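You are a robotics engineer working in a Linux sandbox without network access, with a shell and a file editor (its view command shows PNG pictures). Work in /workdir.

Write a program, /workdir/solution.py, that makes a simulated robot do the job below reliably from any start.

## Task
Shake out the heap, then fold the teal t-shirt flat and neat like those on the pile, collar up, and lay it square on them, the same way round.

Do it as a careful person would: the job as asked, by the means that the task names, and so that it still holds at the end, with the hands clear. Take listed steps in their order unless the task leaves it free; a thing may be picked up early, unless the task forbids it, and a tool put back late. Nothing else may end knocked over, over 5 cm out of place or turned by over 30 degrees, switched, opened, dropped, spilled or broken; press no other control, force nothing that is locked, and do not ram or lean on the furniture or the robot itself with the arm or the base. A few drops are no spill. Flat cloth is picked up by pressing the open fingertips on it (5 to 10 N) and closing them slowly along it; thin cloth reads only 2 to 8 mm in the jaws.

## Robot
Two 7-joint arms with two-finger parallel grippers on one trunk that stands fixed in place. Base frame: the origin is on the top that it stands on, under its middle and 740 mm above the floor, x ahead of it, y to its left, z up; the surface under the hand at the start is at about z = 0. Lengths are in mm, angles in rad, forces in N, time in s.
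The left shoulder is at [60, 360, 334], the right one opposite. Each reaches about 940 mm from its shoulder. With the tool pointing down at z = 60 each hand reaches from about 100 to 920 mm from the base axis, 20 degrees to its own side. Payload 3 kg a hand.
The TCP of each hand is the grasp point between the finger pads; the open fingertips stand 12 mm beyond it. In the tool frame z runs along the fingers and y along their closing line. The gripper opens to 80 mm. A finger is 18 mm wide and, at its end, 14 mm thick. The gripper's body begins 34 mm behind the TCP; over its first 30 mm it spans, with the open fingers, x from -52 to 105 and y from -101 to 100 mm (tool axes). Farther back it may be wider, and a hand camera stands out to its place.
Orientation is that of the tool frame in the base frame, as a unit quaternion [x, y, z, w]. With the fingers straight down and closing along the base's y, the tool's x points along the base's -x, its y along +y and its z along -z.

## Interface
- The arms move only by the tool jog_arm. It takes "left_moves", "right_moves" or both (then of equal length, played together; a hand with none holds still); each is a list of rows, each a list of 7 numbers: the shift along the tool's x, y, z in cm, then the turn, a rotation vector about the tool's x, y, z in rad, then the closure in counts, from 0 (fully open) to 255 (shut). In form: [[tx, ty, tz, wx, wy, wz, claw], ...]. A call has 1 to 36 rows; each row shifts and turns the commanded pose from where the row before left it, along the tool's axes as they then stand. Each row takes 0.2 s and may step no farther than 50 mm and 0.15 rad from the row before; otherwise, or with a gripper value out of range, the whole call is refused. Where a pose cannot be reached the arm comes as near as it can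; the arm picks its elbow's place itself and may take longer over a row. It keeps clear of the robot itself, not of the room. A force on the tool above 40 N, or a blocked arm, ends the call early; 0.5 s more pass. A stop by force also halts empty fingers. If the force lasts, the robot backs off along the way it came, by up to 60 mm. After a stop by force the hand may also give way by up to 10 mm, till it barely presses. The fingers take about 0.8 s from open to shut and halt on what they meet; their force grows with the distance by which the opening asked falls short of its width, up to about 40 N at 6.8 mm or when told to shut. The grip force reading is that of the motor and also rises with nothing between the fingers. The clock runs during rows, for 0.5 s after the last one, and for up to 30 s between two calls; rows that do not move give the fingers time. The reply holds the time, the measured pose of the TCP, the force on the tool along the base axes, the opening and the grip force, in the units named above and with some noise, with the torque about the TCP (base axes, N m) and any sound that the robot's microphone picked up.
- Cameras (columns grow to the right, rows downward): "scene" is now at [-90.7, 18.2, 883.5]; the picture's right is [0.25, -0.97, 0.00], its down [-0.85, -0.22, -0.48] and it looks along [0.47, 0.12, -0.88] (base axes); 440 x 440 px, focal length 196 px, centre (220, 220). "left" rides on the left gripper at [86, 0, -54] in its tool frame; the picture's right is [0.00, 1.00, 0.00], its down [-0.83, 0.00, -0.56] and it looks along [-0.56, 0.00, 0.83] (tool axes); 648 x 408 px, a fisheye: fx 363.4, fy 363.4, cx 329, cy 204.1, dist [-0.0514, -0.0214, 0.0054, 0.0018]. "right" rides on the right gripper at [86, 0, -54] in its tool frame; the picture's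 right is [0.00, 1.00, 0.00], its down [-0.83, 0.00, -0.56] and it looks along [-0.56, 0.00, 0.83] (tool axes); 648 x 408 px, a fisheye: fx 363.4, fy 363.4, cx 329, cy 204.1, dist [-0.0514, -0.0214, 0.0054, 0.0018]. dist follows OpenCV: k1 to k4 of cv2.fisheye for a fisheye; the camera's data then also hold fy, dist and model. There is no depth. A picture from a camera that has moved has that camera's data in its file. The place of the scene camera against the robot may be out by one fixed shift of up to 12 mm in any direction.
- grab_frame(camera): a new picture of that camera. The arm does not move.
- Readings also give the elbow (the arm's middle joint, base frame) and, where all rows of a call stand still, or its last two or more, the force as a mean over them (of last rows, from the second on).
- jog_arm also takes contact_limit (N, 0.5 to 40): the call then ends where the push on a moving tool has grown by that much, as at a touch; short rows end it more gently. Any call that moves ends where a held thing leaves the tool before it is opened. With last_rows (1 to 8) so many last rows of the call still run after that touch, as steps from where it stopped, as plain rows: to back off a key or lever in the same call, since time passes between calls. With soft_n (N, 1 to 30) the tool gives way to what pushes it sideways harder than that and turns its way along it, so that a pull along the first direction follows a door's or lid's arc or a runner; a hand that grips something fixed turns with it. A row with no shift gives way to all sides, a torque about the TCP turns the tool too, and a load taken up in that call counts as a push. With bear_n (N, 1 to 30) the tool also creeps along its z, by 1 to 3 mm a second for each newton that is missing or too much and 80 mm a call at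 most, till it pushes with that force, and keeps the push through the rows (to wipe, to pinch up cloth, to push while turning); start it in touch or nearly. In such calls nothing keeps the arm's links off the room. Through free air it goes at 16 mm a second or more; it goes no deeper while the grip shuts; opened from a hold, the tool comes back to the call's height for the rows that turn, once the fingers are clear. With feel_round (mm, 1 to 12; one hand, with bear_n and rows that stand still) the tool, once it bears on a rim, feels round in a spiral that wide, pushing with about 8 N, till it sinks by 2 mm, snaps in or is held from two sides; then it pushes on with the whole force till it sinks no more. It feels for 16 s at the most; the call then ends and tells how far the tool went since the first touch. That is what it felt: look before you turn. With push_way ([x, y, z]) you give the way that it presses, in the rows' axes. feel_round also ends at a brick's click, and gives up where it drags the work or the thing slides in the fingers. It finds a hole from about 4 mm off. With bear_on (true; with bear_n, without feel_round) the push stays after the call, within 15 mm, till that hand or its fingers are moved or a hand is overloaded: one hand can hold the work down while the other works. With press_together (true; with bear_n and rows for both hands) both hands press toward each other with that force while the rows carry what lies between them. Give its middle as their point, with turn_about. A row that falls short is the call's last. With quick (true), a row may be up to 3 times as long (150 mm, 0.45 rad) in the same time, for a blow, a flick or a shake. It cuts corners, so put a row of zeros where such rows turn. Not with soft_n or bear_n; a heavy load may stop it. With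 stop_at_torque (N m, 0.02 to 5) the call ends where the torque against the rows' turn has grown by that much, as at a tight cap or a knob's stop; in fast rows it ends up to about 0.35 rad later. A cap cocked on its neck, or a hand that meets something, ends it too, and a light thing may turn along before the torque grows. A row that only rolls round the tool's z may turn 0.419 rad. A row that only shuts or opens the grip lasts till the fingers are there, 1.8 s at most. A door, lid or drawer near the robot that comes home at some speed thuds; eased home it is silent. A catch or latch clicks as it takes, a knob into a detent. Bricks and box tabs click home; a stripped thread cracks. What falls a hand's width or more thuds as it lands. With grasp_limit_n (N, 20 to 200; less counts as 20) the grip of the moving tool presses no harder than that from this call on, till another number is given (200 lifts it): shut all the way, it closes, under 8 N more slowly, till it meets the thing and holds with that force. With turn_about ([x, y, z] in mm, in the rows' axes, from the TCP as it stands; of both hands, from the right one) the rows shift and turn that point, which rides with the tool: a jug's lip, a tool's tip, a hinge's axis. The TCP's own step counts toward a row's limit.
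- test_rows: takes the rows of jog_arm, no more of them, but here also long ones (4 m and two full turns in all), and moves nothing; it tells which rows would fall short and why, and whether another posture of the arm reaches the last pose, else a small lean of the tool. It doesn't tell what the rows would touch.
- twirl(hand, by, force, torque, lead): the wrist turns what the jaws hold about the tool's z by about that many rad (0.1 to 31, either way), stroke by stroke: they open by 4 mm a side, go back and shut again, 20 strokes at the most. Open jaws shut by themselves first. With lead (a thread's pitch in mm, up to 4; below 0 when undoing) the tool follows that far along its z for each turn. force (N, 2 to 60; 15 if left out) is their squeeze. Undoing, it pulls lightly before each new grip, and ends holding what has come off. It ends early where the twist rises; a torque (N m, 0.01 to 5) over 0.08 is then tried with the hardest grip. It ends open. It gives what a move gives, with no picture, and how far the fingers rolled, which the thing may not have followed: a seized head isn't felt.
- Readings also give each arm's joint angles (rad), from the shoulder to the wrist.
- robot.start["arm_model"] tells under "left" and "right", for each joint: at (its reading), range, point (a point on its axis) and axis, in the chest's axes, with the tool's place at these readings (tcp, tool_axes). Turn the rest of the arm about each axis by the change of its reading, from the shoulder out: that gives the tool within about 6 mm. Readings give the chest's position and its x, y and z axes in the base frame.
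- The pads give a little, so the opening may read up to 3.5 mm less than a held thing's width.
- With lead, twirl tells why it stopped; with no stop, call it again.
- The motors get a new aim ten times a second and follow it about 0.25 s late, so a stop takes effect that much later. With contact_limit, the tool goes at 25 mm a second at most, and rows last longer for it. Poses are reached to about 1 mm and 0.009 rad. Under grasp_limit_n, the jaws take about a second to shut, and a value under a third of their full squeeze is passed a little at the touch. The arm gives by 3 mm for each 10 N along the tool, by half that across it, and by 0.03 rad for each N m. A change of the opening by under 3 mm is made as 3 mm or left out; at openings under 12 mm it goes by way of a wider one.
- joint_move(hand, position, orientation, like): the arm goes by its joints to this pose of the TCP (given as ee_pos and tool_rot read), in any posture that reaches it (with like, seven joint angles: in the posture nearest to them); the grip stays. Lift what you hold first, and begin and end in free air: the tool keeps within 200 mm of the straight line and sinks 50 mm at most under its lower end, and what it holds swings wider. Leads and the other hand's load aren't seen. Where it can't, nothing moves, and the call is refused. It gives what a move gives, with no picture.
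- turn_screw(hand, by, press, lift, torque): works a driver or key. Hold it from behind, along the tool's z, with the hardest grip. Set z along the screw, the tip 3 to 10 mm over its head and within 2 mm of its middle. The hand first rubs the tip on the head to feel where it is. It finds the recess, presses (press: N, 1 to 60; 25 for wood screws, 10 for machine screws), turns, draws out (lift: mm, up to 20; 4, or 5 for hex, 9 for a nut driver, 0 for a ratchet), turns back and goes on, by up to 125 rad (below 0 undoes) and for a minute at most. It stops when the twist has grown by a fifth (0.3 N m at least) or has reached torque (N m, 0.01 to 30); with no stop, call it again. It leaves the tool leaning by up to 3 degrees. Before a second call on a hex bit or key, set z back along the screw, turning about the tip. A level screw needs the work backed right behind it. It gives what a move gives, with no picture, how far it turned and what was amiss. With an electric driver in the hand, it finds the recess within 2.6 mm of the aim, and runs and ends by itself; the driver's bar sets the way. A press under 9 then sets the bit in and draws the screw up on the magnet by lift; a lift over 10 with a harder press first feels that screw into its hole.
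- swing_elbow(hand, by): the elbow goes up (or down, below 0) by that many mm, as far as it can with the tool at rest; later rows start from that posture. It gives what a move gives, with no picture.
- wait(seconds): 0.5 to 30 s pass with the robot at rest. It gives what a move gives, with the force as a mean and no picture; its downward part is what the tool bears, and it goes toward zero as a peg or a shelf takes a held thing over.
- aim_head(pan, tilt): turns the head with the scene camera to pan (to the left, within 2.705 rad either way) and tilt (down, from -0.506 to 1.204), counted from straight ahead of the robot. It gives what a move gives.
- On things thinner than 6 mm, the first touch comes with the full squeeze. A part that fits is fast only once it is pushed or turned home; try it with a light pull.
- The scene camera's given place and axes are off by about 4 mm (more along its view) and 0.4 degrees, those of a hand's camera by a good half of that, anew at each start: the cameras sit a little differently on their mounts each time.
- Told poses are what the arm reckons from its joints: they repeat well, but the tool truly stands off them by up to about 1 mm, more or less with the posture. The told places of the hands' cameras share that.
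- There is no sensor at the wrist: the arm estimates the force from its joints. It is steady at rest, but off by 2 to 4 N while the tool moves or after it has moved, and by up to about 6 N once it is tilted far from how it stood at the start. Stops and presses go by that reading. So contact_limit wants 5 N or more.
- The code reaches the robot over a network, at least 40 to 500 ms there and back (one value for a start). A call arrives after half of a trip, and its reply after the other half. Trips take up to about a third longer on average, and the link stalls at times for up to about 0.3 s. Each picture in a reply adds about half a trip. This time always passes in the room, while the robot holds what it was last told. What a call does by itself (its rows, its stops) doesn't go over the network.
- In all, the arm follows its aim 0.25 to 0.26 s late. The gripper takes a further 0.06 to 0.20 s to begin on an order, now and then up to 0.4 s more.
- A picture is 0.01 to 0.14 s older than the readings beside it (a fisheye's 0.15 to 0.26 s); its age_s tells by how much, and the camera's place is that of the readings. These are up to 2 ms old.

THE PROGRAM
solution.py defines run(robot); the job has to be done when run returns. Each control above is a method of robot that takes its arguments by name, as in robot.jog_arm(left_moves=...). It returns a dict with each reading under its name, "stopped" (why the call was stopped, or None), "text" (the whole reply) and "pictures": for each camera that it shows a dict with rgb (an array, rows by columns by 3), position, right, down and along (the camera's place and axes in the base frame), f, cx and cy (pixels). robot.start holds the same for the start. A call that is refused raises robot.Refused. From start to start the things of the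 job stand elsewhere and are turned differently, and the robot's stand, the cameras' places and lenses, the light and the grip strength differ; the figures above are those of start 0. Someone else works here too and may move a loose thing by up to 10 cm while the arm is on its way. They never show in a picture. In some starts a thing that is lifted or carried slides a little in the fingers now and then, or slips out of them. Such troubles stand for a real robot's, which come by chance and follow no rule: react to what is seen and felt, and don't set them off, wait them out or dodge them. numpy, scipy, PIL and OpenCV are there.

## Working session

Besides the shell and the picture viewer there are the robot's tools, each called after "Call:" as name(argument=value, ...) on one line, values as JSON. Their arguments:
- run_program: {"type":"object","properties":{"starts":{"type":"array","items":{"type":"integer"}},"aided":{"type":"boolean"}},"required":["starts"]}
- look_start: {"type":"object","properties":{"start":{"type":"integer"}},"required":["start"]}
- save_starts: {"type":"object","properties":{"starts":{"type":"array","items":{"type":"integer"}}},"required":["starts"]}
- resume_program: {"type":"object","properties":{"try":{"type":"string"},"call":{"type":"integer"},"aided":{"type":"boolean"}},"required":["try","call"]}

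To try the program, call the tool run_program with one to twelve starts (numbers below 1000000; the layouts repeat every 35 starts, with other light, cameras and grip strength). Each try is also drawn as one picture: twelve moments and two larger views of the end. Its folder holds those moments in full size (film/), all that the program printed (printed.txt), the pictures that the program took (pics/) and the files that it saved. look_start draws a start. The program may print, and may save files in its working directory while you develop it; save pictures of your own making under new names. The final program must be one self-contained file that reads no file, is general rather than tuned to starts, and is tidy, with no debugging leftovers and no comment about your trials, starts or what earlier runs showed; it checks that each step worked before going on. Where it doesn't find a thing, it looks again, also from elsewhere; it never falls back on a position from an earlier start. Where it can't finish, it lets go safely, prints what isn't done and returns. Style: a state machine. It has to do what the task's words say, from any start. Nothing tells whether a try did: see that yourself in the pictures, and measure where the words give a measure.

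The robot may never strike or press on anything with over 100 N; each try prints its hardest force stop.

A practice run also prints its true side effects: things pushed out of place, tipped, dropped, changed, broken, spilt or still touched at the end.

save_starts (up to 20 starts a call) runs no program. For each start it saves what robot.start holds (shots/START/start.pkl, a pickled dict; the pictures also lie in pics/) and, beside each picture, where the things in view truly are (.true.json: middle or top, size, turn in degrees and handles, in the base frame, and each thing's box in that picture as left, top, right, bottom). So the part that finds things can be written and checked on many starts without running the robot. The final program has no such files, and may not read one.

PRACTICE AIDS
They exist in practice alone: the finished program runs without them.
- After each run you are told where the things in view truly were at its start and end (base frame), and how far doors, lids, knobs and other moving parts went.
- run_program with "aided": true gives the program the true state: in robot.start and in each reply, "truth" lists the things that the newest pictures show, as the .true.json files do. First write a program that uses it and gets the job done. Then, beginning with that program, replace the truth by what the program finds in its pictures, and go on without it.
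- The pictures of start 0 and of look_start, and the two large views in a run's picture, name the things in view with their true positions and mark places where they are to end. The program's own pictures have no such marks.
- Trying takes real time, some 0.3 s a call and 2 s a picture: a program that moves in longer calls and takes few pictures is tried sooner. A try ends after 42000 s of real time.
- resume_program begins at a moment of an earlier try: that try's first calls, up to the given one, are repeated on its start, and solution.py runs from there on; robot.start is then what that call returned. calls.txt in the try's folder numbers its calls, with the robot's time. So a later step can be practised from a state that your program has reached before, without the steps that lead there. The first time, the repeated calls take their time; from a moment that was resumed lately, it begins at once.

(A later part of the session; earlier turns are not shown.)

```bash
cd /workdir && cat src/f_job.py | head -c 29000
```

```text
# ---------------------------------------------------------------- the job
# Outlines of one half of the shirt: (along, across, how far that point has to lie inside the table's edge).

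LINE_OUTLINE = [(10, 0, 20), (50, 90, 20), (180, 90, 0), (320, 60, 0)]
SPREAD_OUTLINE = [(0, 0, 35), (0, 160, 35), (150, 160, 0), (300, 215, -20), (330, 100, -20), (330, 0, -20)]
FLAT_OUTLINE = [(0, 0, 10), (0, 160, 15), (125, 160, -10), (ARMPIT, 195, -15), (*CUFF, -10), (380, 160, -30),
                (BODY_LENGTH, 50, -30), (BODY_LENGTH, 0, -30)]


class Job:
    def __init__(self, robot):
        self.robot = robot
        self.arms = Arms(robot, self.above_pile)
        self.pile = None          # frame: its middle, pointing from the collar to the fold
        self.home = None          # where the pile belongs, while its board is slid aside
        self.table = self.room = None
        self.places = None        # frames where the shirt can be folded, and their scores
        self.where = None         # about where the shirt is
        self.cloth = None         # the last look at it
        self.frame = None         # its frame, once it lies flat
        self.creases = {}         # sides that are folded in: sign -> half width
        self.packet = None        # frame and width of the folded shirt
        self.tip_way = 0.0        # the way in which the tip pointed that one hand holds
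        self.turnovers = 0        # since it was last shaken out
        self.tucks = 0
        self.last_check = self.survey
        self.missing = "the shirt is not folded"

    # ------------------------------------------------------------ looking

    def above_pile(self, points):
        """How far points of a hand are clear of the table and the pile, counted double."""
        if self.pile is None:
            return 2 * points[..., 2]
        return 2 * np.maximum(beside(self.pile, PILE_SIZE, points), points[..., 2] - PILE_TOP + 4)

    def room_at(self, points):
        return self.table.sample(self.room, points)

    def photograph(self, centre, height):
        """A picture from above a place, by a hand that holds nothing."""
        arms, options = self.arms, []
        free = [hand for hand in HANDS if not arms.holds(hand)]
        for hand, yaw, lower, aside in itertools.product(free, (0, 0.4, -0.4), (0, 60, 120), (0, 80, 160)):
            pose = np.array([centre[0] + 25, centre[1] + aside * SIDE[hand], height - lower, yaw, 0.45, 0])
            pose[:3] -= CAMERA_MOUNT @ tool_axes(pose)
            other = OTHER[hand]
            balls, slack = arm_shape(hand, pose, self.above_pile)
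            others, _ = arm_shape(other, PARKED[other] if other in free else arms.pose[other], self.above_pile)
            cost = 10 * abs(yaw) + (lower + aside) / 8 + norm(pose[:3] - arms.pose[hand][:3]) / 200
            options.append((min(slack, clearance(balls, others), ENOUGH) - cost, hand, pose))
        _, hand, pose = max(options, key=lambda option: option[0])
        arms.travel({h: pose if h == hand else PARKED[h] for h in free}, claw=0)
        if len(free) == 2:
            arms.straighten(free)
        return self.robot.grab_frame(camera=hand)["pictures"][hand]

    def overview(self):
        """The whole table in the scene camera, with the arms out of the way."""
        self.arms.travel(PARKED, claw=0)
        self.robot.aim_head(pan=0.0, tilt=0.95)
        return [self.robot.grab_frame(camera="scene")["pictures"]["scene"]]

    def shirt_in(self, cameras, centre, reach, step=2.0):
        """The largest piece of teal that is not the pile, or None."""
        plan = Plan(cameras, centre, reach, 5.0, step)
        corners = box(self.pile, *np.add(PILE_SIZE, 24))
        hidden = [corners]
        for camera in cameras:
            eye = np.asarray(camera["position"])
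            hidden.append(eye[:2] + (corners - eye[:2]) * (eye[2] - 5) / (eye[2] - PILE_TOP))
        pile = plan.inside(cv2.convexHull(np.vstack(hidden).astype(np.float32))[:, 0])
        blobs = plan.blobs(plan.teal & ~pile & (self.room_at(plan.points) > -150), 2500)
        return Cloth(plan, blobs[0]) if blobs else None

    def look(self, height=600, whole=True):
        """Look at the shirt; again from elsewhere if it is not, or not wholly, in the picture."""
        cameras, centre = [], self.where
        for _ in range(3):
            cameras.append(self.photograph(centre, height))
            cloth = self.shirt_in(cameras, self.where, 430)
            if cloth is None:
                if not whole:
                    break
                afar = self.shirt_in(self.overview(), (400, 0), 800, 5.0)
                if afar is None:
                    break
                cameras, centre, self.where = [], afar.middle, afar.middle
                continue
            cut = cloth.mask & cloth.plan.grown(~cloth.plan.seen, 6)
            if not whole or not cut.any():
                break
            centre = (cloth.middle + cloth.plan.points[cut].mean(0)) / 2
        if cloth is None:
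            raise Trouble("the shirt is not to be seen")
        self.cloth, self.where = cloth, (cloth.outline.min(0) + cloth.outline.max(0)) / 2
        return cloth

    def find_pile(self, near):
        """Measure the pile from above, if it is about there and nothing lies on it; tell whether it was."""
        for _ in range(2):
            plan = Plan([self.photograph(near, 450)], near, 300, PILE_TOP - 12, 1.5)
            blobs = [plan.hull(blob) for blob in plan.blobs(plan.teal, 12000)]
            blob = min(blobs, key=lambda blob: norm(plan.points[blob].mean(0) - near), default=None)
            if blob is None or plan.area(plan.print_on(blob)) < 1500:
                return False
            near = plan.points[blob].mean(0)
            frame, *size = fit_box(plan.outline(blob), bearing(plan.points[plan.print_on(blob)].mean(0) - near))
            if abs(np.subtract(size, PILE_SIZE)).max() < 15 and plan.seen[plan.grown(blob, 6)].all():
                self.pile = frame
                return True
        return False

    # ------------------------------------------------------------ choosing places and hands

    def fit(self, frames, outline):
        """About 0 for frames at which an outline lies well on the table and clear of the pile, else less."""
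        outline = np.r_[outline, np.add(outline[1:], outline[:-1]) / 2]
        along, across, margin = np.r_[outline, outline * (1, -1, 1)].T
        points = to_world(frames[:, None], along, across)
        room = np.minimum(self.room_at(points) - margin, beside(self.pile, PILE_SIZE, points) - 35)
        return (np.minimum(room.min(-1), 0) + 0.8 * np.minimum(room - 30, 0).mean(-1)
                - 0.03 * norm(points.mean(1) - (420, 0)))

    def choose(self, paths, bonus=0, **options):
        """The best candidate among strokes, as its number and the poses of the hands that take part."""
        scores, poses = best_hold(paths, self.above_pile, **options)
        best = np.argmax(scores + bonus)
        if scores[best] < -15:
            raise Trouble("the arms cannot reach")
        return best, {hand: way[best] for hand, way in poses.items() if not np.isnan(way[best]).any()}

    def shift_needed(self):
        """How far to its right the pile has to be slid for both hands to lay the shirt on it."""
        shifts = np.r_[0, np.arange(40, 300, 20)]
        piles = np.c_[to_world(self.pile, 0 * shifts, -shifts), self.pile[2] + 0 * shifts]
        paths = [path[:, 6:] for path in carry_strokes(piles, piles, STRIP_WIDTH - 40)]
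        scores, _ = best_hold(paths, lambda points: 2 * points[..., 2], hands=HANDS)
        return shifts[np.argmax(np.minimum(scores, 25) - 0.04 * shifts - 6 * (shifts > 0))]

    def folding_slack(self, frames):
        """How well the arms reach every fold of a shirt that lies flat at these frames."""
        fold = BODY_LENGTH - PACKET_LENGTH
        pile = np.r_[to_world(self.pile, 0, -self.shift_needed()), self.pile[2]]
        carry = carry_strokes(np.c_[to_world(frames, fold, 0), frames[:, 2]], pile, STRIP_WIDTH - 40)
        packet = to_world(frames[:, None], np.linspace(fold, BODY_LENGTH, 5).repeat(2), np.tile((0.5, -0.5), 5) * STRIP_WIDTH)
        scores = [np.minimum(2 * beside(board_under(pile), BOARD_SIZE, packet).min(-1) - 40, ENOUGH),
                  best_hold([path[:, 1:8] for path in carry], self.above_pile, hands=HANDS)[0],
                  best_hold(half_strokes(frames, [(10, 70), (10, -70)], fold), self.above_pile, hands=HANDS)[0]]
        for sign in (1, -1):
            strokes = side_strokes(frames, sign, (14, 146), (335, 195), STRIP_WIDTH / 2)
            scores.append(best_hold(strokes, self.above_pile, side_turns(sign))[0])
        return np.min(scores, 0) + 0.05 * (np.sum(scores, 0) - len(scores) * ENOUGH)

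    def hem_slack(self, frames):
        """How well the arms can lay a shirt out by its hem at these frames."""
        stops = ((BODY_LENGTH + 20, 480), (230, 230), (14, PRESS))
        paths = [stroke(*[(to_world(frames, along, across), height, frames[:, 2]) for along, height in stops])
                 for across in (146, -146)]
        return best_hold(paths, self.above_pile)[0]

    def find_places(self):
        """Where the shirt can be laid flat so that every fold is in reach."""
        frames, scores = search(lambda frames: self.fit(frames, FLAT_OUTLINE),
                                lambda frames: np.minimum(self.hem_slack(frames), self.folding_slack(frames)),
                                self.pile[2] + np.radians(np.arange(-90, 91, 10)))
        self.places = frames[:300], scores[:300]

    def hem_corner(self, sign, inset=14):
        """Where to pinch the hem's corner on one side, in the shirt's frame."""
        local = to_frame(self.frame, self.cloth.outline)
        local = local[local[:, 0] < 120]
        return local[np.argmax(sign * local[:, 1] - local[:, 0])] + (inset, -14 * sign)

    # ------------------------------------------------------------ moves that several states share

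    def lay(self, stops, hanging, step=46.0):
        """Lift the cloth by the first way points until it hangs still, lay it out and let go."""
        self.arms.move(part(stops, 0, hanging), step=step, rest=3)
        self.arms.check_hold(stops)
        self.arms.move(part(stops, hanging, -2), step=step)
        self.arms.let_go(part(stops, -2))

    def flip(self, stops, opening):
        self.arms.pinch(stops, opening)
        self.arms.move(part(stops, 2, -2), step=32.0)
        self.arms.check_hold(stops)
        self.arms.let_go(part(stops, -2))

    def slide_board(self, distance):
        options = []
        for hand, facing, turns in itertools.product(HANDS, (1, -1), (-1, 0, 1)):
            poses = push_poses(self.pile, distance, facing) + (0, 0, 0, 2 * np.pi * turns, 0, 0)
            slack = arm_shape(hand, poses, lambda points: ENOUGH + points[..., 2])[1].min()
            options.append((min(slack, 15) + 2 * facing, hand, poses))
        score, hand, poses = max(options, key=lambda option: option[0])
        if score < -10:
            raise Trouble("the pile's board is out of reach")
        self.arms.travel({hand: poses[0], OTHER[hand]: PARKED[OTHER[hand]]}, claw=0)
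        self.arms.move({hand: poses[1:2]}, step=30.0)
        self.arms.move({hand: poses[2:3]}, step=6.0)
        self.arms.move({hand: poses[3:4]}, step=12.0, rest=1)
        self.pile = np.r_[to_world(self.pile, 0, distance), self.pile[2]]
        self.arms.move({hand: poses[4:]}, step=25.0)

    # ------------------------------------------------------------ states: shaking out

    def survey(self):
        """Find the pile, the heap and the free part of the table."""
        self.table = plan = Plan(self.overview(), (400, 0), 800, 0.0, 5.0)
        blobs = [blob for blob in plan.blobs(plan.teal, 8000) if 100 < plan.points[blob].mean(0)[0] < 800][:2]
        blobs.sort(key=lambda blob: -plan.area(plan.print_on(plan.hull(blob))))
        for pile, heap in itertools.permutations(blobs, 2):
            if self.find_pile(plan.points[pile].mean(0)):
                self.where = plan.points[heap].mean(0)
                self.room = find_room(plan, heap, beside(board_under(self.pile), BOARD_SIZE, plan.points) < 5)
                self.find_places()
                return self.assess
        raise Trouble("the heap and the pile are not both to be seen")

    def assess(self):
        """See how far the shirt lies open, and go on from there."""
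        self.last_check, self.creases, self.tucks = self.assess, {}, 0
        cloth = self.look()
        frame, misfit = cloth.find_hem()
        if misfit > 8:
            return self.pick_up
        self.frame = cloth.squared(frame, {1: BODY_WIDTH / 2, -1: BODY_WIDTH / 2})
        collar = cloth.collar(self.frame)[:, 0]
        shoulders = cloth.end(self.frame, 1, (-130, -90, 90, 130)) - collar.max() + (47, 27, 27, 47)
        short = max(BODY_LENGTH - 25 - collar.min(), np.ptp(collar), -shoulders.min())
        if cloth.print_shows or misfit > 7 or short > 16 + 2 * self.turnovers or self.folding_slack(self.frame[None]) < -15:
            return self.turn_over
        return self.fold_side

    def pick_up(self):
        """Pinch the tip that sticks out farthest."""
        cloth = self.cloth
        reach = norm(cloth.outline - cloth.middle) + np.minimum(self.room_at(cloth.outline), 0)
        hand = "right" if self.pile[1] > 0 else "left"
        for _ in range(4):
            tip, way = cloth.tip(reach)
            grip = (tip - 22 * way)[None]
            path = stroke((grip, 170, bearing(way)), (grip, PRESS, bearing(way)), (grip, 330, bearing(way)))
            for hands in ([hand], [OTHER[hand]]):
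                scores, poses = best_hold([path], self.above_pile, [(0, 0.5, -0.5)], hands)
                if scores[0] > 0:
                    self.arms.pinch({hands[0]: poses[hands[0]][0]}, 40)
                    self.tip_way = bearing(way)
                    return self.shake
            reach[norm(cloth.outline - tip) < 60] = -np.inf
        raise Trouble("no tip of the shirt is in reach")

    def shake(self):
        """Shake the shirt out from one hand and draw it along the table, so that its far tip shows."""
        arms = self.arms
        self.last_check, self.turnovers = self.assess, 0
        hand = next(hand for hand in HANDS if arms.holds(hand))
        held = arms.pose[hand]
        closing = self.tip_way + wrap(held[3] + np.pi / 2 - self.tip_way, np.pi)

        def draw(frames):
            along = closing + wrap(frames[:, 2] + np.pi - closing)
            return stroke((held[:2], 250, closing), (frames[:, :2], 610, along), (frames[:, :2], 480, along),
                          (to_world(frames, 200, 0), 305, along), (to_world(frames, 400, 0), 130, along))

        def arms_for(frames):
            line = draw(frames)
            tip = stroke(*[(to_world(frames, 60, across), PRESS, frames[:, 2]) for across in (0, -80, 0, 80, 0)])
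            drawn = best_hold([line], self.above_pile, hands=[hand], held=arms.pose)[0]
            met = best_hold([line[:, [-1] * 5], tip], self.above_pile, [[0], (0, 0.6, -0.6)], [hand, OTHER[hand]])[0]
            return np.minimum(drawn, met) - 8 * abs(wrap(frames[:, 2] - SIDE[hand] * np.pi / 2))

        frames, _ = search(lambda frames: self.fit(frames, LINE_OUTLINE), arms_for,
                           SIDE[hand] * np.pi / 2 + np.radians(np.arange(-60, 61, 15)))
        way = self.choose([draw(frames[:1])], hands=[hand], held=arms.pose)[1][hand]
        arms.travel({OTHER[hand]: PARKED[OTHER[hand]]}, claw=0)
        arms.move({hand: [way[0], raised(way[1], -70)]})
        with contextlib.suppress(FellShort):
            arms.play({hand: raised(way[1], np.array([0, -70, 0, -70, 0, -70, -70, -70]))}, quick=True)
        arms.check_hold([hand])
        arms.move({hand: way[2:]})
        self.where = to_world(frames[0], 100, 0)
        return self.spread

    def spread(self):
        """Take the far tip as well, spread the shirt between both hands and lay it down."""
        arms = self.arms
        holder = next(hand for hand in HANDS if arms.holds(hand))
        hand, held = OTHER[holder], arms.pose[holder]
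        cloth = self.look(430, whole=False)
        line = np.r_[held[:2], bearing(cloth.middle - held[:2])]
        along, across = to_frame(line, cloth.outline).T
        tip, way = cloth.tip(along - 0.3 * abs(across))
        grip = (tip - 16 * way)[None]
        path = stroke((grip, CLEAR, bearing(way)), (grip, PRESS + 6, bearing(way)))
        kept = stroke(*[(held[None, :2], held[2], held[3] + np.pi / 2)] * 2)
        _, stops = self.choose([kept, path], turns=[[0], (0, 0.6, -0.6)], hands=[holder, hand])
        arms.pinch({hand: stops[hand]}, 40)

        grips = [arms.pose[hand][:2] for hand in HANDS]
        closing = [arms.pose[hand][3] + np.pi / 2 for hand in HANDS]
        wanted = self.places[0][0, 2] + np.pi

        def strokes(frames):
            span = CUFF_SPAN / 2
            return [path[:, 2:] for path in lay_strokes(frames, grips, closing, 380, (-27, 320, span), (310, 35, span - 10), (-1, 1))]

        def arms_for(frames):
            corners = [stroke((to_world(frames, 14, across), PRESS, frames[:, 2])) for across in (-146, 146)]
            return np.minimum(best_hold(strokes(frames), self.above_pile, hands=HANDS, held=arms.pose)[0],
                              best_hold(corners, self.above_pile, hem_turns(), HANDS)[0]) - 15 * abs(wrap(frames[:, 2] - wanted))

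        frames, _ = search(lambda frames: self.fit(frames, SPREAD_OUTLINE), arms_for, wanted + np.radians(np.arange(-60, 61, 10)))
        self.lay(self.choose(strokes(frames[:1]), hands=HANDS, held=arms.pose)[1], 4)
        self.where = to_world(frames[0], 170, 0)
        return self.assess

    def turn_over(self):
        """Hang the shirt from its hem and lay it out on its other face: chest down at a place for folding."""
        grips = [to_world(self.frame, *self.hem_corner(sign, TUNE["hem_inset"])) for sign in (1, -1)]
        chest_up = self.cloth.print_shows or not self.turnovers
        frames, scores = self.places
        reachable = best_hold(turn_over_strokes(frames, grips, self.frame[2]), self.above_pile, hem_turns())[0] > -15
        if not chest_up or not reachable.any():
            wanted = frames[0, 2] + (0 if chest_up else np.pi)

            def arms_for(frames):
                slack = best_hold(turn_over_strokes(frames, grips, self.frame[2]), self.above_pile, hem_turns())[0]
                return np.minimum(slack, 25) - 25 * abs(wrap(frames[:, 2] - wanted))

            frames, scores = search(lambda frames: self.fit(frames, FLAT_OUTLINE), arms_for,
                                    self.frame[2] + np.radians(np.arange(80, 281, 10)))
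            frames, scores = frames[:1], scores[:1]
        try:
            best, stops = self.choose(turn_over_strokes(frames, grips, self.frame[2]), scores, turns=hem_turns())
        except Trouble:
            return self.pick_up
        self.arms.pinch(stops, TUNE["hem_gap"])
        self.turnovers += 1
        self.lay(part(stops, 2), 4, TUNE["hem_step"])
        self.where = to_world(frames[best], BODY_LENGTH / 2, 0)
        return self.assess

    # ------------------------------------------------------------ states: folding

    def fold_side(self):
        """Fold one side of the body in, with its sleeve."""
        cloth, frame = self.cloth, self.frame
        sign = -next(iter(self.creases)) if self.creases else 1 if to_frame(frame, self.pile[:2])[1] > 0 else -1
        crease = STRIP_WIDTH / 2 + (3 if self.creases else 5)
        local = to_frame(frame, cloth.outline) * (1, sign)
        sleeve = local[np.argmax(local[:, 1] + 0.7 * local[:, 0])] - (14, 16)
        if TUNE["sleeve"] == "middle":
            sleeve = local[local[:, 1] > local[:, 1].max() - 22].mean(0) - (0, 10)
        if TUNE["sleeve"] == "shoulder":
            sleeve = np.array([cloth.end(frame, 1, [sign * 150])[0] - 14, 150])
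        strokes = side_strokes(frame[None], sign, self.hem_corner(sign) * (1, sign), sleeve, crease, 10)
        self.flip(self.choose(strokes, turns=side_turns(sign))[1], 36)
        self.creases[sign] = STRIP_WIDTH / 2
        return self.check_sides

    def edges(self, sign, along):
        return self.cloth.side(self.frame, sign, along)

    def check_sides(self):
        """See that the folded sides are straight and that no sleeve sticks out."""
        self.last_check = self.check_sides
        cloth = self.look()
        widths = {sign: self.creases.get(sign, BODY_WIDTH / 2) for sign in (1, -1)}
        self.frame = cloth.squared(self.frame, widths)
        for sign, width in widths.items():
            if np.percentile(abs(self.edges(sign, np.arange(30, 220, 10)) - width), 80) > 14:
                return self.assess
        if cloth.collar(self.frame)[:, 0].min() < BODY_LENGTH - 55:
            return self.assess
        if self.stray() is not None:
            return self.tuck if self.tucks < 4 else self.assess
        return self.fold_half if len(self.creases) == 2 else self.fold_side

    def stray(self):
        """The point of a sleeve that sticks out past a folded side, or None."""
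        along = np.arange(200, 400, 4)
        for sign in self.creases:
            edges = self.edges(sign, along)
            if edges.max() > np.median(self.edges(sign, np.arange(120, 230, 10))) + 11:
                return along[edges > edges.max() - 3].mean(), sign * edges.max()
        return None

    def tuck(self):
        """Turn a stray sleeve in."""
        self.tucks += 1
        along, across = self.stray()
        path = flip_stroke(self.frame[None], (along, across - 7 * np.sign(across)), (along, 25 * np.sign(across)), 0, 48, 8)
        path[:, 1, 2] += 10
        self.flip(self.choose([path], turns=[(0, 0.4, -0.4)])[1], 30)
        return self.check_sides

    def fold_half(self):
        """Fold the hem up to the shoulders."""
        cloth, frame = self.cloth, self.frame
        crease = cloth.collar(frame)[:, 0].max() - PACKET_LENGTH
        grips = []
        for sign in (1, -1):
            across = sign * (np.median(self.edges(sign, (25, 35, 45))) - 20)
            grips.append((cloth.end(frame, -1, [across])[0] + 12, across))
        paths = half_strokes(frame[None], grips, crease, 14)
        for path in paths:
            path[:, 1, 2] += 8
        self.flip(self.choose(paths, turns=[(0, 0.4, -0.4)] * 2)[1], 42)
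        self.where = to_world(frame, crease + PACKET_LENGTH / 2, 0)
        return self.check_packet

    def check_packet(self):
        """Measure the pile anew, and see that the folded shirt is of its size."""
        self.last_check = self.check_packet
        if not self.find_pile(self.pile[:2]):
            raise Trouble("the pile is not to be seen")
        shift = self.shift_needed()
        cloth = self.look(450)
        frame, length, width = fit_box(cloth.outline, self.frame[2])
        if abs(length - PACKET_LENGTH) > 25 or abs(width - STRIP_WIDTH) > 25:
            return self.assess
        self.frame = frame
        fold = np.median(cloth.end(frame, -1, np.arange(-70, 71, 10)))
        left, right = (np.median(self.edges(sign, fold + np.arange(20, 50, 5))) for sign in (1, -1))
        self.packet = np.r_[to_world(frame, fold, (left - right) / 2), frame[2]], left + right, length, width
        self.missing = "the folded shirt is not on the pile"
        return self.bring_pile if shift and self.home is None else self.carry

    # ------------------------------------------------------------ states: onto the pile

    def bring_pile(self):
        """Slide the pile's board nearer, so that both hands reach over it."""
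        self.home = self.pile
        self.slide_board(-self.shift_needed())
        return self.check_packet

    def carry(self):
        """Lift the folded shirt by the corners of its fold and lay it on the pile, chest up."""
        frame, width = self.packet[:2]
        _, stops = self.choose(carry_strokes(frame[None], self.pile[None], width - 2 * TUNE["carry_side"]), hands=HANDS)
        self.arms.pinch(stops, TUNE["carry_gap"])
        self.lay(part(stops, 2), 5, 30.0)
        return self.check_pile

    def check_pile(self):
        self.photograph(self.pile[:2], 450)
        self.missing = None
        return None if self.home is None else self.return_pile

    def return_pile(self):
        """Slide the board back to where it was."""
        self.slide_board(to_frame(self.pile, self.home[:2])[1])
        self.home = None
        return self.check_pile

    def recover(self):
        """After trouble: keep one hand's hold if the cloth hangs from it, open the others and lift them clear."""
        arms = self.arms
        holder = next((hand for hand in HANDS if arms.holds(hand) and arms.pose[hand][2] > 200), None)
        loose = [hand for hand in HANDS if hand != holder]
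        arms.let_go({hand: raised(arms.pose[hand], max(170 - arms.pose[hand][2], 0))[None] for hand in loose}, 40)
        if holder:
            self.tip_way = arms.pose[holder][3] + np.pi / 2
            return self.shake
        for hand in loose:
            if arms.pose[hand][2] > 100:
                arms.go_upright(hand, PARKED[hand])
        return self.last_check


def run(robot):
    job = Job(robot)
    state, reason = job.survey, "too many tries"
    for _ in range(MOST_STEPS):
        try:
            state = state()
        except (Trouble, robot.Refused) as trouble:
            state, reason = job.recover, str(trouble)
        if state is None:
            break
    if job.missing:
        print(f"Not done: {job.missing} ({reason}).")
```

```bash
cd /workdir && for f in dev/build.sh dev/debug.py dev/exp.py dev/mock.py dev/seq.py dev/places.py dev/geo.py dev/view.py dev/spreadview.py; do echo "=== $f"; cat $f; done; ls runs runs/* | head -80
```

```text
=== dev/build.sh
#!/bin/bash
# build.sh [final]
cd /workdir
cat src/a_head.py src/b_vision.py src/c_model.py src/d_arms.py src/e_strokes.py src/f_job.py > solution.py
if [ "$1" != final ]; then python3 - <<'PY'
d=open('/workdir/dev/debug.py').read().replace('exec(open("/workdir/dev/exp.py").read())',open('/workdir/dev/exp.py').read())
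open('/workdir/solution.py','a').write(d)
PY
fi
python3 -m py_compile solution.py && rm -rf __pycache__
=== dev/debug.py


# ================= development only
import os, time, traceback, json, pickle
LOG = open("log.txt", "w", buffering=1)
np.set_printoptions(precision=2, suppress=True, linewidth=200)
def log(*a): print(*a, file=LOG)
START = int(os.environ.get("START") or os.getcwd().split("start")[-1].split("_")[0])
class Spy:
    def __init__(s, r): s.r = r; s.start = r.start; s.Refused = r.Refused; s.n = 0
    def __getattr__(s, name):
        f = getattr(s.r, name)
        def g(**kw):
            t = time.time(); r = f(**kw); s.n += 1
            if name == "jog_arm":
                hs = [h for h in HANDS if h + "_moves" in kw]
                extra = {k: r[k] for k in r if k not in s.start and "joints allow" not in k and k != "truth" and "mean force" not in k}
                log("   %d jog" % s.n, len(kw[hs[0] + "_moves"]), "real %.0f" % (time.time() - t), "t", r["time"], r["stopped"] or "",
                    *[(h[0], np.round(r[h + "_ee_pos"]).astype(int).tolist(), r[h + "_width"], np.round(r[h + "_force"]).astype(int).tolist(), "q", np.round(r[h + "_joint angles"], 1).tolist()) for h in hs], {k: v for k, v in extra.items() if "stop" not in k} or "")
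            else:
                log("   %d" % s.n, name, kw if name != "test_rows" else r["text"][:600], *[{k: v for k, v in t.items() if k in ("own_corners", "top_z", "corners") or "top" in k} for t in r.get("truth", []) if t["name"] == "teal t-shirt" and name == "grab_frame" and kw["camera"] != "scene"])
            return r
        return g
_best_hold = best_hold
def best_hold(paths, *a, **k):
    r = _best_hold(paths, *a, **k)
    if len(paths[0]) <= 3: log("   hold", r[0], {h: p[np.argmax(r[0])][min(1, p.shape[1] - 1)] for h, p in r[1].items() if not np.isnan(p[np.argmax(r[0])]).any()})
    return r
_search = search
def search(*a):
    t = time.process_time(); r = _search(*a); log("   search", r[0][0], r[1][0].round(1), "cpu %.1f" % (time.process_time() - t)); return r
_choose = Job.choose
def choose(s, paths, *a, **k):
    r = _choose(s, paths, *a, **k)
    if len(paths[0]) > 3: log("   chose", s.places[0][r[0]], s.places[1][r[0]].round(1), {h: p[1] for h, p in r[1].items()})
    return r
Job.choose = choose
def setup(job): return job.survey
def stop(job, state, history): return False
exec(open("/workdir/dev/exp.py").read())
def run(robot):
    job = Job(Spy(robot)); history = []
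    state = setup(job); t0 = time.time()
    for _ in range(MOST_STEPS):
        log("STATE", state.__name__, "call", job.robot.n, "t", job.arms.reading["time"], "real %.0f" % (time.time() - t0)); history.append(state.__name__)
        try:
            pickle.dump({k: v for k, v in job.__dict__.items() if k not in ("robot", "arms", "cloth", "last_check", "table")}, open("job_%03d.pkl" % job.robot.n, "wb"))
            state = state()
        except (Trouble, robot.Refused) as trouble:
            log("TROUBLE", trouble); state = job.recover; history.append("!" + str(trouble)[:40])
        except Exception:
            log(traceback.format_exc()); history.append("CRASH"); break
        log("   pile", job.pile, "frame", job.frame, "creases", {k: round(float(v)) for k, v in job.creases.items()}, job.packet and np.round(job.packet[1:]))
        if state is None or stop(job, state, history): break
    print(" ".join(history))
=== dev/exp.py
ORDER = [0, 3, 4, 5, 7, 9, 10, 12, 14, 15, 16, 17]
K = ORDER.index(START % 35) if START % 35 in ORDER else 0
TUNE.update(hem_inset=(14, 8, 4)[K % 3], hem_gap=(36, 30, 30)[K % 3], hem_roll=(0.0, 0.35)[K // 6],
            sleeve=("corner", "middle", "shoulder")[K // 2 % 3],
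            carry_drag=(0, 15, 30)[(K + K // 3) % 3], carry_inset=(10, 18)[K % 2], carry_gap=(44, 60)[K // 2 % 2])
log(TUNE)
_hold = Arms.check_hold
def check_hold(s, hands):
    import inspect
    if any(f.function == "carry" for f in inspect.stack()): s.robot.grab_frame(camera="scene")
    _hold(s, hands)
Arms.check_hold = check_hold
_pile = Job.check_pile
def check_pile(s):
    s.robot.grab_frame(camera="scene")
    return _pile(s)
Job.check_pile = check_pile
def stop(job, state, history): return len(history) > 30 or sum(h[0] == "!" for h in history) > 2
=== dev/mock.py
"""Kinematic stand-in with synthetic pictures, to catch program errors before a real try."""
import sys, os, pickle, json, runpy, inspect, numpy as np, cv2
sys.path.insert(0,'/workdir/dev')
from kin import *
import geo
SG={'left':1,'right':1}
class Refused(Exception): pass
def W(F,pts):
    pts=np.array(pts,float); c,s=np.cos(F[2]),np.sin(F[2]); return F[:2]+pts@np.array([[c,s],[-s,c]])
def sym(h): return list(h)+[(a,-b) for a,b in h[::-1]]
HALF=[(0,160),(250,160),(250,195),(325,225),(385,150),(412,70),(432,50),(418,0)]
FOLDED=[(0,92),(405,92),(412,70),(432,50),(418,0)]
class Mock:
    Refused=Refused
    def __init__(s,i):
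        s.start=pickle.load(open(f'/workdir/shots/{i}/start.pkl','rb'))
        T=json.load(open(f'/workdir/shots/{i}/pics/000_scene.true.json'))['things']
        P=[t for t in T if t['name'].startswith('folded')]
        s.pile=np.array([*P[0]['centre'][:2],np.radians(P[0]['yaw']-90)]) if P else np.array([300,170,0.05])
        s.bg=geo.top(s.start['pictures']['scene'],-300,1100,-900,900,res=2)
        f=s.bg.astype(float); m=cv2.dilate(((f[...,1]-f[...,0])>0.12*(f[...,1]+f[...,0])).astype(np.uint8),np.ones((15,15),np.uint8))
        c=T[0]['centre']; q=s.px(np.array(c[:2])); wood=np.median(s.bg[q[1]+70:q[1]+90,q[0]-20:q[0]+20].reshape(-1,3),0)
        k=np.zeros_like(m); cv2.circle(k,tuple(map(int,q)),95,1,-1); s.bg[(m>0)&(k>0)]=wood
        cv2.fillPoly(s.bg,[s.px(W(s.pile,sym([(-160,150),(165,150)])))],tuple(map(int,wood)))
        tip=np.array(T[0]['own_corners'][2][:2]); F=np.r_[c[:2],np.arctan2(*(tip-c[:2])[::-1])]
        s.shirt=W(F,[(130,0),(70,70),(0,85),(-100,40),(-90,-50),(0,-85),(70,-60)])
        s.p={h:np.array(s.start[h+'_ee_pos']) for h in ('left','right')}
        s.r={h:Rot.from_quat(s.start[h+'_tool_rot']) for h in s.p}
        s.q={h:np.array(s.start[h+'_joint angles']) for h in s.p}
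        s.w={h:80. for h in s.p}; s.t=0; s.sides=[]; s.onpile=False
    def px(s,p): return np.stack([(900-p[...,1])/2,(1100-p[...,0])/2],-1).round().astype(np.int32)
    def reply(s):
        d=dict(s.start); d['time']=round(s.t,1); d['pictures']={}
        for h in s.p:
            d[h+'_ee_pos']=s.p[h].round(1).tolist(); d[h+'_tool_rot']=s.r[h].as_quat().tolist(); d[h+'_width']=round(s.w[h]); d[h+'_joint angles']=s.q[h].tolist(); d[h+'_force']=[0,0,7]
        return d
    def jog_arm(s,left_moves=None,right_moves=None,quick=False,**kw):
        if left_moves and right_moves: assert len(left_moves)==len(right_moves)
        for h,m in (('left',left_moves),('right',right_moves)):
            if not m: continue
            assert 1<=len(m)<=36; n=len(m); json.dumps(m); bad=0
            for row in m:
                k=3 if quick else 1
                assert np.linalg.norm(row[:3])<=5*k+1e-6 and np.linalg.norm(row[3:6])<=0.15*k+1e-6 and 0<=row[6]<=255,row
                s.p[h]=s.p[h]+s.r[h].apply(np.array(row[:3])*10); s.r[h]=s.r[h]*Rot.from_rotvec(row[3:6]); s.w[h]=max(3.,80*(1-row[6]/255))
                s.q[h],e,a=ik(h,s.p[h],s.r[h],s.q[h],it=12)
                if e>8 or a>0.05: bad=(s.p[h].round(),round(e),round(a,2),s.q[h].round(2))
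            if bad: print('!!! SHORT',h,bad)
        for fr in inspect.stack():
            L=fr.frame.f_locals; fn=fr.function
            if fn=='shake' and 'frames' in L: s.shirt=W(L['frames'][0],[(55,0),(110,60),(300,70),(400,10),(300,-60),(110,-70)])
            if fn=='spread' and 'frames' in L: s.shirt=W(L['frames'][0],sym([(0,160),(250,160),(260,215),(330,230),(345,50)]))
            if fn=='turn_over' and 'best' in L: s.F=L['frames'][L['best']]; s.shirt=W(s.F,sym(HALF)); s.sides=[]
            if fn=='fold_side' and 'sign' in L and kw.get('bear_n') and L['sign'] not in s.sides:
                s.sides.append(L['sign']); a,b=(FOLDED if k in s.sides else HALF for k in (1,-1)); s.shirt=W(s.F,list(a)+[(x,-y) for x,y in b[::-1]])
            if fn=='fold_half' and kw.get('bear_n'): s.shirt=W(s.F,sym([(210,92)]+FOLDED[1:]))
            if fn=='slide_board' and 'poses' in L and np.linalg.norm(s.p[L['hand']]-L['poses'][3][:3])<3: s.pile[:2]=W(s.pile,[(0,L['distance'])])[0]
            if fn=='carry' and kw.get('bear_n'): s.shirt=None
        s.t+=0.2*n+0.8
        return s.reply()
    def grab_frame(s,camera):
        s.t+=0.3
        c=dict(s.start['pictures'][camera])
        if camera!='scene':
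            R=s.r[camera]; c.update(position=s.p[camera]+R.apply([86,0,-54]),right=R.apply([0,1,0]),down=R.apply([-.83,0,-.558]),along=R.apply([-.558,0,.83]))
        im=s.bg.copy(); eye=np.array(c['position']); up=lambda p,z: eye[:2]+(p-eye[:2])*eye[2]/(eye[2]-z)
        if s.shirt is not None: cv2.fillPoly(im,[s.px(up(s.shirt,5))],(45,115,120))
        z=40 if s.shirt is not None else 62
        cv2.fillPoly(im,[s.px(up(W(s.pile,sym([(-111,45),(-92,91),(108,91)])),z))],(45,115,120))
        cv2.circle(im,tuple(map(int,s.px(up(W(s.pile,[(50,-12)])[0],z+11)))),20,(220,160,50),-1)
        H,Wd=c['rgb'].shape[:2]; u,v=np.meshgrid((np.arange(Wd)-c['cx'])/c['f'],(np.arange(H)-c['cy'])/c.get('fy',c['f']))
        if camera!='scene':
            td=np.hypot(u,v)+1e-9; t=td.copy(); k=c['dist']
            for _ in range(8): t=td/(1+k[0]*t**2+k[1]*t**4+k[2]*t**6+k[3]*t**8)
            u,v=u/td*np.tan(t),v/td*np.tan(t)
        d=u[...,None]*np.array(c['right'])+v[...,None]*np.array(c['down'])+np.array(c['along'])
        P=eye+d*(eye[2]/np.maximum(-d[...,2:],1e-3))
        c['rgb']=cv2.remap(im,((900-P[...,1])/2).astype(np.float32),((1100-P[...,0])/2).astype(np.float32),cv2.INTER_LINEAR)
        return dict(stopped=None,pictures={camera:c})
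    def aim_head(s,pan,tilt): s.t+=1; return s.reply()
    def joint_move(s,hand,position,orientation,like):
        s.p[hand]=np.array(position); s.r[hand]=Rot.from_quat(orientation); s.q[hand]=ik(hand,s.p[hand],s.r[hand],np.array(like)*SG[hand])[0]; s.t+=3; return s.reply()
    def wait(s,seconds): s.t+=seconds; return s.reply()
if __name__=='__main__':
    for i in sys.argv[1:]:
        os.makedirs(f'/tmp/mock{i}',exist_ok=True); os.chdir(f'/tmp/mock{i}'); os.environ['START']=i; print(i,end=': ')
        runpy.run_path('/workdir/solution.py')['run'](Mock(int(i)%35))
=== dev/seq.py
"""seq.py RUN START... : top views of each hand picture of a try, with the state it was taken in"""
import sys; sys.path.insert(0,'/workdir/dev')
from view import *
def states(run):
    out={}; st=''
    for l in open(run+'/log.txt'):
        if l.startswith('STATE'): st=l.split()[1]
        m=re.match(r"\s+(\d+) grab_frame \{'camera': '(\w+)'",l)
        if m: out[int(m.group(1))]=(st,m.group(2))
    return out
def hand_pics(run):
    st=[(k,v) for k,v in sorted(states(run).items()) if v[1]!='scene']
    fs=[f for f in pics(run) if 'scene' not in f and not f.split('/')[-1].startswith('000')]
    return [(k,v[0],f) for (k,v),f in zip(st,fs)]
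if __name__=='__main__':
    ims=[];lab=[]
    for s in sys.argv[2:]:
        run=f'/workdir/runs/{int(sys.argv[1]):03d}_start{s}'
        hp=hand_pics(run)
        for i,(k,st,f) in enumerate(hp):
            if st=='survey' or (i+1<len(hp) and hp[i+1][0]==k+2 and hp[i+1][1]==st and st!='check') or k<9: continue
            c=load(f); p=c['position']; ims.append(top(c,p[0]-300,p[0]+300,p[1]-300,p[1]+300,res=2.4)); lab.append(f'{s} {k} {st}')
    grid(ims,6,labels=lab)
=== dev/places.py
import sys,os; sys.path.insert(0,'/workdir/dev')
from mock import Mock,W,sym,HALF
from view import grid,cv2
from armdata import *
import geo
out=sys.argv[1]; ims=[];lab=[]
for i in map(int,sys.argv[2:]):
    m=Mock(i); job=Job(m)
    try: job.survey()
    except Exception as e: print(i,repr(e)); continue
    F,S=job.places; f=F[:1]
    print(i,'pile',job.pile.round(2),'shift',job.shift_needed(),'place',f[0].round(2),'score %.0f fit %.0f hem %.0f fold %.0f'%(S[0],job.fit(f,FLAT_OUTLINE)[0],job.hem_slack(f)[0],job.folding_slack(f)[0]),flush=True)
    im=geo.top(m.start['pictures']['scene'],-200,900,-700,800,res=5).copy()
    px=lambda p:np.stack([(800-p[...,1])/5,(900-p[...,0])/5],-1).round().astype(np.int32)
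    cv2.polylines(im,[px(W(f[0],sym(HALF)))],True,(255,0,0),1)
    cv2.polylines(im,[px(job.table.outline(job.room>0))],True,(0,0,255),1)
    ims.append(im); lab.append(f'{i} {S[0]:.0f}')
grid(ims,5,out=out,labels=lab)
=== dev/geo.py
import numpy as np, cv2
def project(cam,P):
    P=np.asarray(P,float); d=P-np.asarray(cam['position'])
    x=d@np.asarray(cam['right']); y=d@np.asarray(cam['down']); z=d@np.asarray(cam['along'])
    if cam.get('model')=='fisheye':
        r=np.hypot(x,y)+1e-9; t=np.arctan2(r,z); k=cam['dist']
        td=t*(1+k[0]*t**2+k[1]*t**4+k[2]*t**6+k[3]*t**8)
        u=cam['cx']+cam['f']*td*x/r; v=cam['cy']+cam.get('fy',cam['f'])*td*y/r
        bad=t>1.15
    else:
        zz=np.maximum(z,1e-6); u=cam['cx']+cam['f']*x/zz; v=cam['cy']+cam['f']*y/zz; bad=z<=1
    return np.stack([np.where(bad,-1e4,u),np.where(bad,-1e4,v)],-1)
def top(cam,x0=-300,x1=900,y0=-800,y1=800,res=2.0,z=0):
    xs=np.arange(x1,x0,-res); ys=np.arange(y1,y0,-res)
    X,Y=np.meshgrid(xs,ys,indexing='ij')
    uv=project(cam,np.stack([X,Y,np.full_like(X,z)],-1)).astype(np.float32)
    return cv2.remap(cam['rgb'],uv[...,0],uv[...,1],cv2.INTER_CUBIC)
=== dev/view.py
import sys, json, glob, re, numpy as np, cv2
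sys.path.insert(0,'/workdir/dev')
from geo import *
from PIL import Image, ImageDraw
def load(f):
    c=json.load(open(f[:-4]+'.json')); c['rgb']=np.array(Image.open(f).convert('RGB')); return c
def pics(run,cam=''):
    return sorted(f for f in glob.glob(f'{run}/pics/*{cam}.png') if re.match(r'\d+_',f.split('/')[-1]))
def runs(n): return sorted(glob.glob(f'/workdir/runs/{int(n):03d}_*'),key=lambda s:int(re.search(r'start(\d+)',s).group(1)))
def grid(ims,cols,out='/tmp/a.png',labels=None,scale=1):
    ims=[Image.fromarray(i) if isinstance(i,np.ndarray) else i for i in ims]
    if scale!=1: ims=[i.resize((int(i.width*scale),int(i.height*scale)),Image.BICUBIC) for i in ims]
    w=max(i.width for i in ims); h=max(i.height for i in ims)
    W=Image.new('RGB',(w*cols,h*((len(ims)+cols-1)//cols)))
    for k,i in enumerate(ims):
        i=i.copy()
        if labels: ImageDraw.Draw(i).text((3,3),str(labels[k]),fill='red',font_size=16)
        W.paste(i,(w*(k%cols),h*(k//cols)))
    W.save(out)
=== dev/spreadview.py
import sys; sys.path.insert(0,'/workdir/dev')
from seq import *
import ast
ims=[];lab=[]
for run in runs(sys.argv[1]):
    s=run.split('start')[-1]; L=open(run+'/log.txt').read().split('\n')
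    for k,st,f in [h for h in hand_pics(run) if h[1]=='spread'][:int(sys.argv[2])]:
        i=next(i for i,l in enumerate(L) if l.startswith(f'   {k} grab'))
        m=re.search(r"'own_corners': (\[\[.*?\]\])",L[i]); own=np.array(ast.literal_eval(m.group(1))) if m else []
        j=next(j for j in range(i,len(L)) if 'search' in L[j] or 'TROUBLE' in L[j])
        g=re.search(r"\('.', (\[.*?\]), ([\d.]+)",L[j-1]); p=np.array(ast.literal_eval(g.group(1)),float)
        c=load(f); res=0.7; im=top(c,p[0]-130,p[0]+130,p[1]-130,p[1]+130,res=res,z=10).copy()
        px=lambda q:(int((p[1]+130-q[1])/res),int((p[0]+130-q[0])/res))
        cv2.circle(im,px(p),4,(255,0,0),-1)
        for n,q in enumerate(own): cv2.circle(im,px(q),4,(255,255,0) if n<2 else (255,255,255),-1); cv2.putText(im,str(int(q[2])),px(q),0,0.5,(255,255,0),1)
        nxt=next((l.split()[1] for l in L[j:] if l.startswith('STATE') and 'assess' not in l),'')
        ims.append(im); lab.append(f'{s} {k} w={g.group(2)} z={p[2]} -> {nxt}')
grid(ims,4,labels=lab)
runs:
002_start1
004_start0
005_start0
005_start16
005_start3
005_start7
006_start0
006_start10
006_start15
006_start16
006_start18
006_start24
006_start3
006_start34
006_start4
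006_start6
006_start7
006_start9
007_start0
007_start14
007_start15
007_start16
007_start17
007_start19
007_start23
007_start25
007_start3
007_start34
007_start5
007_start7
008_start1
008_start11
008_start12
008_start15
008_start17
008_start2
008_start20
008_start21
008_start26
008_start27
008_start33
008_start6
009_start0
009_start10
009_start12
009_start15
009_start17
009_start20
009_start3
009_start33
009_start4
009_start5
009_start7
009_start9
010_start0
010_start10
010_start12
010_start14
010_start17
010_start19
010_start25
010_start3
010_start4
010_start5
010_start7
010_start9
011_start0
011_start10
011_start12
011_start14
011_start15
011_start16
011_start17
011_start3
011_start4
011_start5
011_start7
011_start9
012_start0
```

```bash
cd /workdir && python3 dev/seq.py 12 4 0 && ls runs/012_start4 && cut -c1-260 runs/012_start4/log.txt | grep -v '^   [0-9]* jog' | head -80
```

```text
calls.txt
film
film.png
job_000.pkl
job_005.pkl
job_007.pkl
job_011.pkl
job_015.pkl
job_027.pkl
job_030.pkl
job_039.pkl
job_044.pkl
job_053.pkl
job_056.pkl
job_064.pkl
job_066.pkl
job_074.pkl
job_078.pkl
job_090.pkl
log.txt
pics
printed.txt
solution.py
{'carry_inset': 10, 'carry_gap': 60, 'carry_drag': 30, 'carry_side': 20, 'carry_end': 26, 'hem_step': 46.0, 'hem_inset': 4, 'hem_gap': 30, 'hem_roll': 0.0, 'sleeve': 'middle'}
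STATE survey call 0 t 0.0 real 0
   2 aim_head {'pan': 0.0, 'tilt': 0.95}
   3 grab_frame {'camera': 'scene'}
   5 grab_frame {'camera': 'left'} {'corners': [[545.0, -225.0, 4.0], [375.0, -78.0, 8.0], [334.0, -158.0, 2.0], [522.0, -278.0, 3.0]], 'top_z': 111.0, 'own_corners': [[516.0, -173.0, 1.0], [445.0, -191.0, 1.0], [376.0, -98.0, 1.0], [503.0, -257.0, 1.0]]}
   search [ 293.12 -284.69    0.38] 18.3 cpu 9.5
   pile [510.44 203.55   0.35] frame None creases {} None
STATE assess call 5 t 9.4 real 50
   7 grab_frame {'camera': 'right'} {'corners': [[545.0, -225.0, 4.0], [375.0, -78.0, 8.0], [334.0, -158.0, 2.0], [522.0, -278.0, 3.0]], 'top_z': 111.0, 'own_corners': [[516.0, -173.0, 1.0], [445.0, -191.0, 1.0], [376.0, -98.0, 1.0], [503.0, -257.0, 1.0]]}
   pile [510.44 203.55   0.35] frame None creases {} None
STATE pick_up call 7 t 23.1 real 58
   hold [39.92] {'right': array([ 505.97, -261.13,   16.  ,    0.63,    0.  ,   -0.  ])}
   pile [510.44 203.55   0.35] frame None creases {} None
STATE shake call 11 t 32.5 real 159
   search [445.74  21.16  -1.57] 34.7 cpu 0.7
   hold [38.26] {'right': array([445.74,  21.16, 610.  ,   3.14,   0.  ,  -0.  ])}
   pile [510.44 203.55   0.35] frame None creases {} None
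STATE spread call 15 t 45.2 real 397
   17 grab_frame {'camera': 'left'} {'corners': [[511.0, -352.0, 47.0], [415.0, -27.0, 8.0], [301.0, -122.0, 11.0], [418.0, -384.0, 107.0]], 'top_z': 129.0, 'own_corners': [[466.0, -158.0, 28.0], [394.0, -40.0, 2.0], [405.0, -25.0, 21.0], [445.0, -377.0, 109.0
   hold [37.98] {'left': array([390.71, -40.54,  22.  ,  -2.95,   0.  ,  -0.  ]), 'right': array([ 444.5, -378.3,  129.4,   -0. ,    0. ,   -0. ])}
   search [649.08 -83.71   3.48] 30.0 cpu 0.7
   hold [35.64] {'left': array([488.13,  38.13, 323.  ,  -2.86,   0.  ,   0.  ]), 'right': array([ 578.98, -336.38,  323.  ,    3.22,    0.  ,    0.  ])}
   pile [510.44 203.55   0.35] frame None creases {} None
STATE assess call 27 t 83.1 real 1204
   29 joint_move {'hand': 'right', 'position': [567.7, -141.3, 513.2], 'like': [0.40674451575663234, 0.0, 0.0, 2.0, 0.0, 1.5, 0.40674451575663234], 'orientation': [0.0, 0.9747941070689433, 0.0, -0.22310636213174548]}
   30 grab_frame {'camera': 'right'} {'corners': [[588.0, -347.0, 2.0], [608.0, -22.0, 8.0], [273.0, 45.0, 6.0], [336.0, -338.0, 8.0]], 'top_z': 34.0, 'own_corners': [[588.0, -347.0, 2.0], [608.0, -22.0, 8.0], [277.0, 41.0, 22.0], [393.0, -319.0, 5.0]]}
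   pile [510.44 203.55   0.35] frame [ 604.28 -188.11   -3.23] creases {} None
STATE turn_over call 30 t 91.0 real 1210
   chose [ 300.71 -292.07    0.48] 12.4 {'left': array([603.56, -45.89,  16.  ,  -1.66,   0.  ,  -0.  ]), 'right': array([ 582.03, -332.  ,   16.  ,    0.7 ,   -0.35,    0.  ])}
   pile [510.44 203.55   0.35] frame [ 604.28 -188.11   -3.23] creases {} None
STATE assess call 39 t 119.6 real 1524
   41 joint_move {'hand': 'right', 'position': [571.2, -192.7, 514.2], 'like': [0.3162829153084677, 0.0, 0.0, 2.0, 0.0, 1.5, 0.3162829153084677], 'orientation': [0.0, 0.9747941070689433, 0.0, -0.2231063621317455]}
   42 grab_frame {'camera': 'right'} {'corners': [[689.0, -345.0, 3.0], [493.0, 65.0, 2.0], [221.0, -154.0, 7.0], [358.0, -423.0, 7.0]], 'top_z': 37.0, 'own_corners': [[365.0, -419.0, 13.0], [230.0, -153.0, 13.0], [501.0, 59.0, 15.0], [691.0, -335.0, 1.0]]}
   44 grab_frame {'camera': 'right'} {'corners': [[689.0, -345.0, 3.0], [493.0, 65.0, 2.0], [221.0, -154.0, 7.0], [358.0, -423.0, 7.0]], 'top_z': 37.0, 'own_corners': [[365.0, -419.0, 13.0], [230.0, -153.0, 13.0], [501.0, 59.0, 15.0], [691.0, -335.0, 1.0]]}
   hold [32.63] {'left': array([ 494.83, -108.85,  150.  ,   -1.12,   -0.17,    0.  ]), 'right': array([ 558.06, -238.23,  150.  ,    2.03,   -0.35,   -0.  ])}
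   hold [27.8] {'left': array([ 262.12, -224.82,   16.  ,   -1.12,   -0.35,    0.  ]), 'right': array([ 323.59, -350.6 ,   16.  ,   -1.12,    0.4 ,    0.  ])}
   hold [30.2] {'left': array([ 232.34, -154.78,   16.  ,   -2.69,    0.  ,   -0.  ]), 'right': array([499.22,  30.2 ,  16.  ,   2.03,   0.  ,   0.  ])}
   hold [24.5] {'left': array([ 360.56, -417.12,   16.  ,   -4.26,    0.4 ,    0.  ]), 'right': array([ 670.47, -320.19,   16.  ,    0.45,    0.  ,    0.  ])}
   pile [510.44 203.55   0.35] frame [ 283.87 -292.1     0.45] creases {} None
STATE fold_side call 44 t 130.1 real 1533
   hold [21.67] {'left': array([ 244.95, -162.61,   16.  ,   -1.9 ,    0.2 ,   -0.  ]), 'right': array([483.79,  33.25,  16.  ,   2.03,  -0.17,   0.  ])}
   pile [510.44 203.55   0.35] frame [ 283.87 -292.1     0.45] creases {1: 92} None
STATE check_sides call 53 t 166.6 real 1980
   56 grab_frame {'camera': 'right'} {'corners': [[677.0, -346.0, 3.0], [642.0, -41.0, 13.0], [242.0, -223.0, 13.0], [346.0, -417.0, 6.0]], 'top_z': 41.0, 'own_corners': [[352.0, -413.0, 13.0], [273.0, -201.0, 13.0], [582.0, -127.0, 24.0], [679.0, -336.0, 1.0]
   pile [510.44 203.55   0.35] frame [ 274.07 -290.      0.42] creases {1: 92} None
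STATE fold_side call 56 t 176.9 real 1993
   hold [27.1] {'left': array([ 352.32, -400.69,   16.  ,   -1.15,   -0.35,   -0.  ]), 'right': array([ 650.38, -337.31,   16.  ,    0.42,    0.  ,    0.  ])}
   pile [510.44 203.55   0.35] frame [ 274.07 -290.      0.42] creases {1: 92, -1: 92} None
STATE check_sides call 64 t 202.3 real 2296
   66 grab_frame {'camera': 'right'} {'corners': [[677.0, -214.0, 3.0], [640.0, -53.0, 13.0], [241.0, -228.0, 13.0], [327.0, -367.0, 5.0]], 'top_z': 39.0, 'own_corners': [[328.0, -366.0, 15.0], [272.0, -206.0, 13.0], [573.0, -134.0, 23.0], [577.0, -150.0, 33.0
   pile [510.44 203.55   0.35] frame [ 272.67 -295.78    0.38] creases {1: 92, -1: 92} None
STATE fold_half call 66 t 210.3 real 2304
   hold [27.65] {'left': array([ 255.44, -233.41,   24.  ,   -1.19,   -0.35,    0.  ]), 'right': array([ 324.8 , -347.8 ,   24.  ,    2.35,   -0.35,   -0.  ])}
   pile [510.44 203.55   0.35] frame [ 272.67 -295.78    0.38] creases {1: 92, -1: 92} None
STATE check_packet call 74 t 231.1 real 2519
   76 grab_frame {'camera': 'left'} {'corners': [[675.0, -227.0, 18.0], [631.0, -57.0, 13.0], [431.0, -135.0, 12.0], [501.0, -293.0, 33.0]], 'top_z': 45.0, 'own_corners': [[670.0, -234.0, 25.0], [612.0, -72.0, 24.0], [563.0, -139.0, 23.0], [568.0, -151.0, 27.0
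   78 grab_frame {'camera': 'right'} {'corners': [[675.0, -227.0, 18.0], [631.0, -57.0, 13.0], [431.0, -135.0, 12.0], [501.0, -293.0, 33.0]], 'top_z': 45.0, 'own_corners': [[670.0, -234.0, 25.0], [612.0, -72.0, 24.0], [563.0, -139.0, 23.0], [568.0, -151.0, 27.
   pile [508.76 204.47   0.35] frame [ 556.92 -182.53    0.33] creases {1: 92, -1: 92} [184. 220. 191.]
STATE carry call 78 t 239.7 real 2532
   hold [32.6] {'left': array([ 439.95, -146.35,   30.  ,   -1.24,   -0.17,    0.  ]), 'right': array([ 486.19, -282.78,   30.  ,    1.9 ,   -0.35,   -0.  ])}
   85 grab_frame {'camera': 'scene'}
   87 grab_frame {'camera': 'scene'}
   pile [508.76 204.47   0.35] frame [ 556.92 -182.53    0.33] creases {1: 92, -1: 92} [184. 220. 191.]
STATE check_pile call 90 t 269.0 real 2971
   91 grab_frame {'camera': 'scene'}
   93 grab_frame {'camera': 'left'} {'corners': [[651.0, 168.0, 51.0], [590.0, 330.0, 68.0], [386.0, 252.0, 47.0], [470.0, 95.0, 54.0]], 'top_z': 86.0, 'own_corners': [[529.0, 114.0, 48.0], [443.0, 276.0, 66.0], [474.0, 215.0, 58.0], [486.0, 208.0, 59.0]]}
   pile [508.76 204.47   0.35] frame [ 556.92 -182.53    0.33] creases {1: 92, -1: 92} [184. 220. 191.]
```

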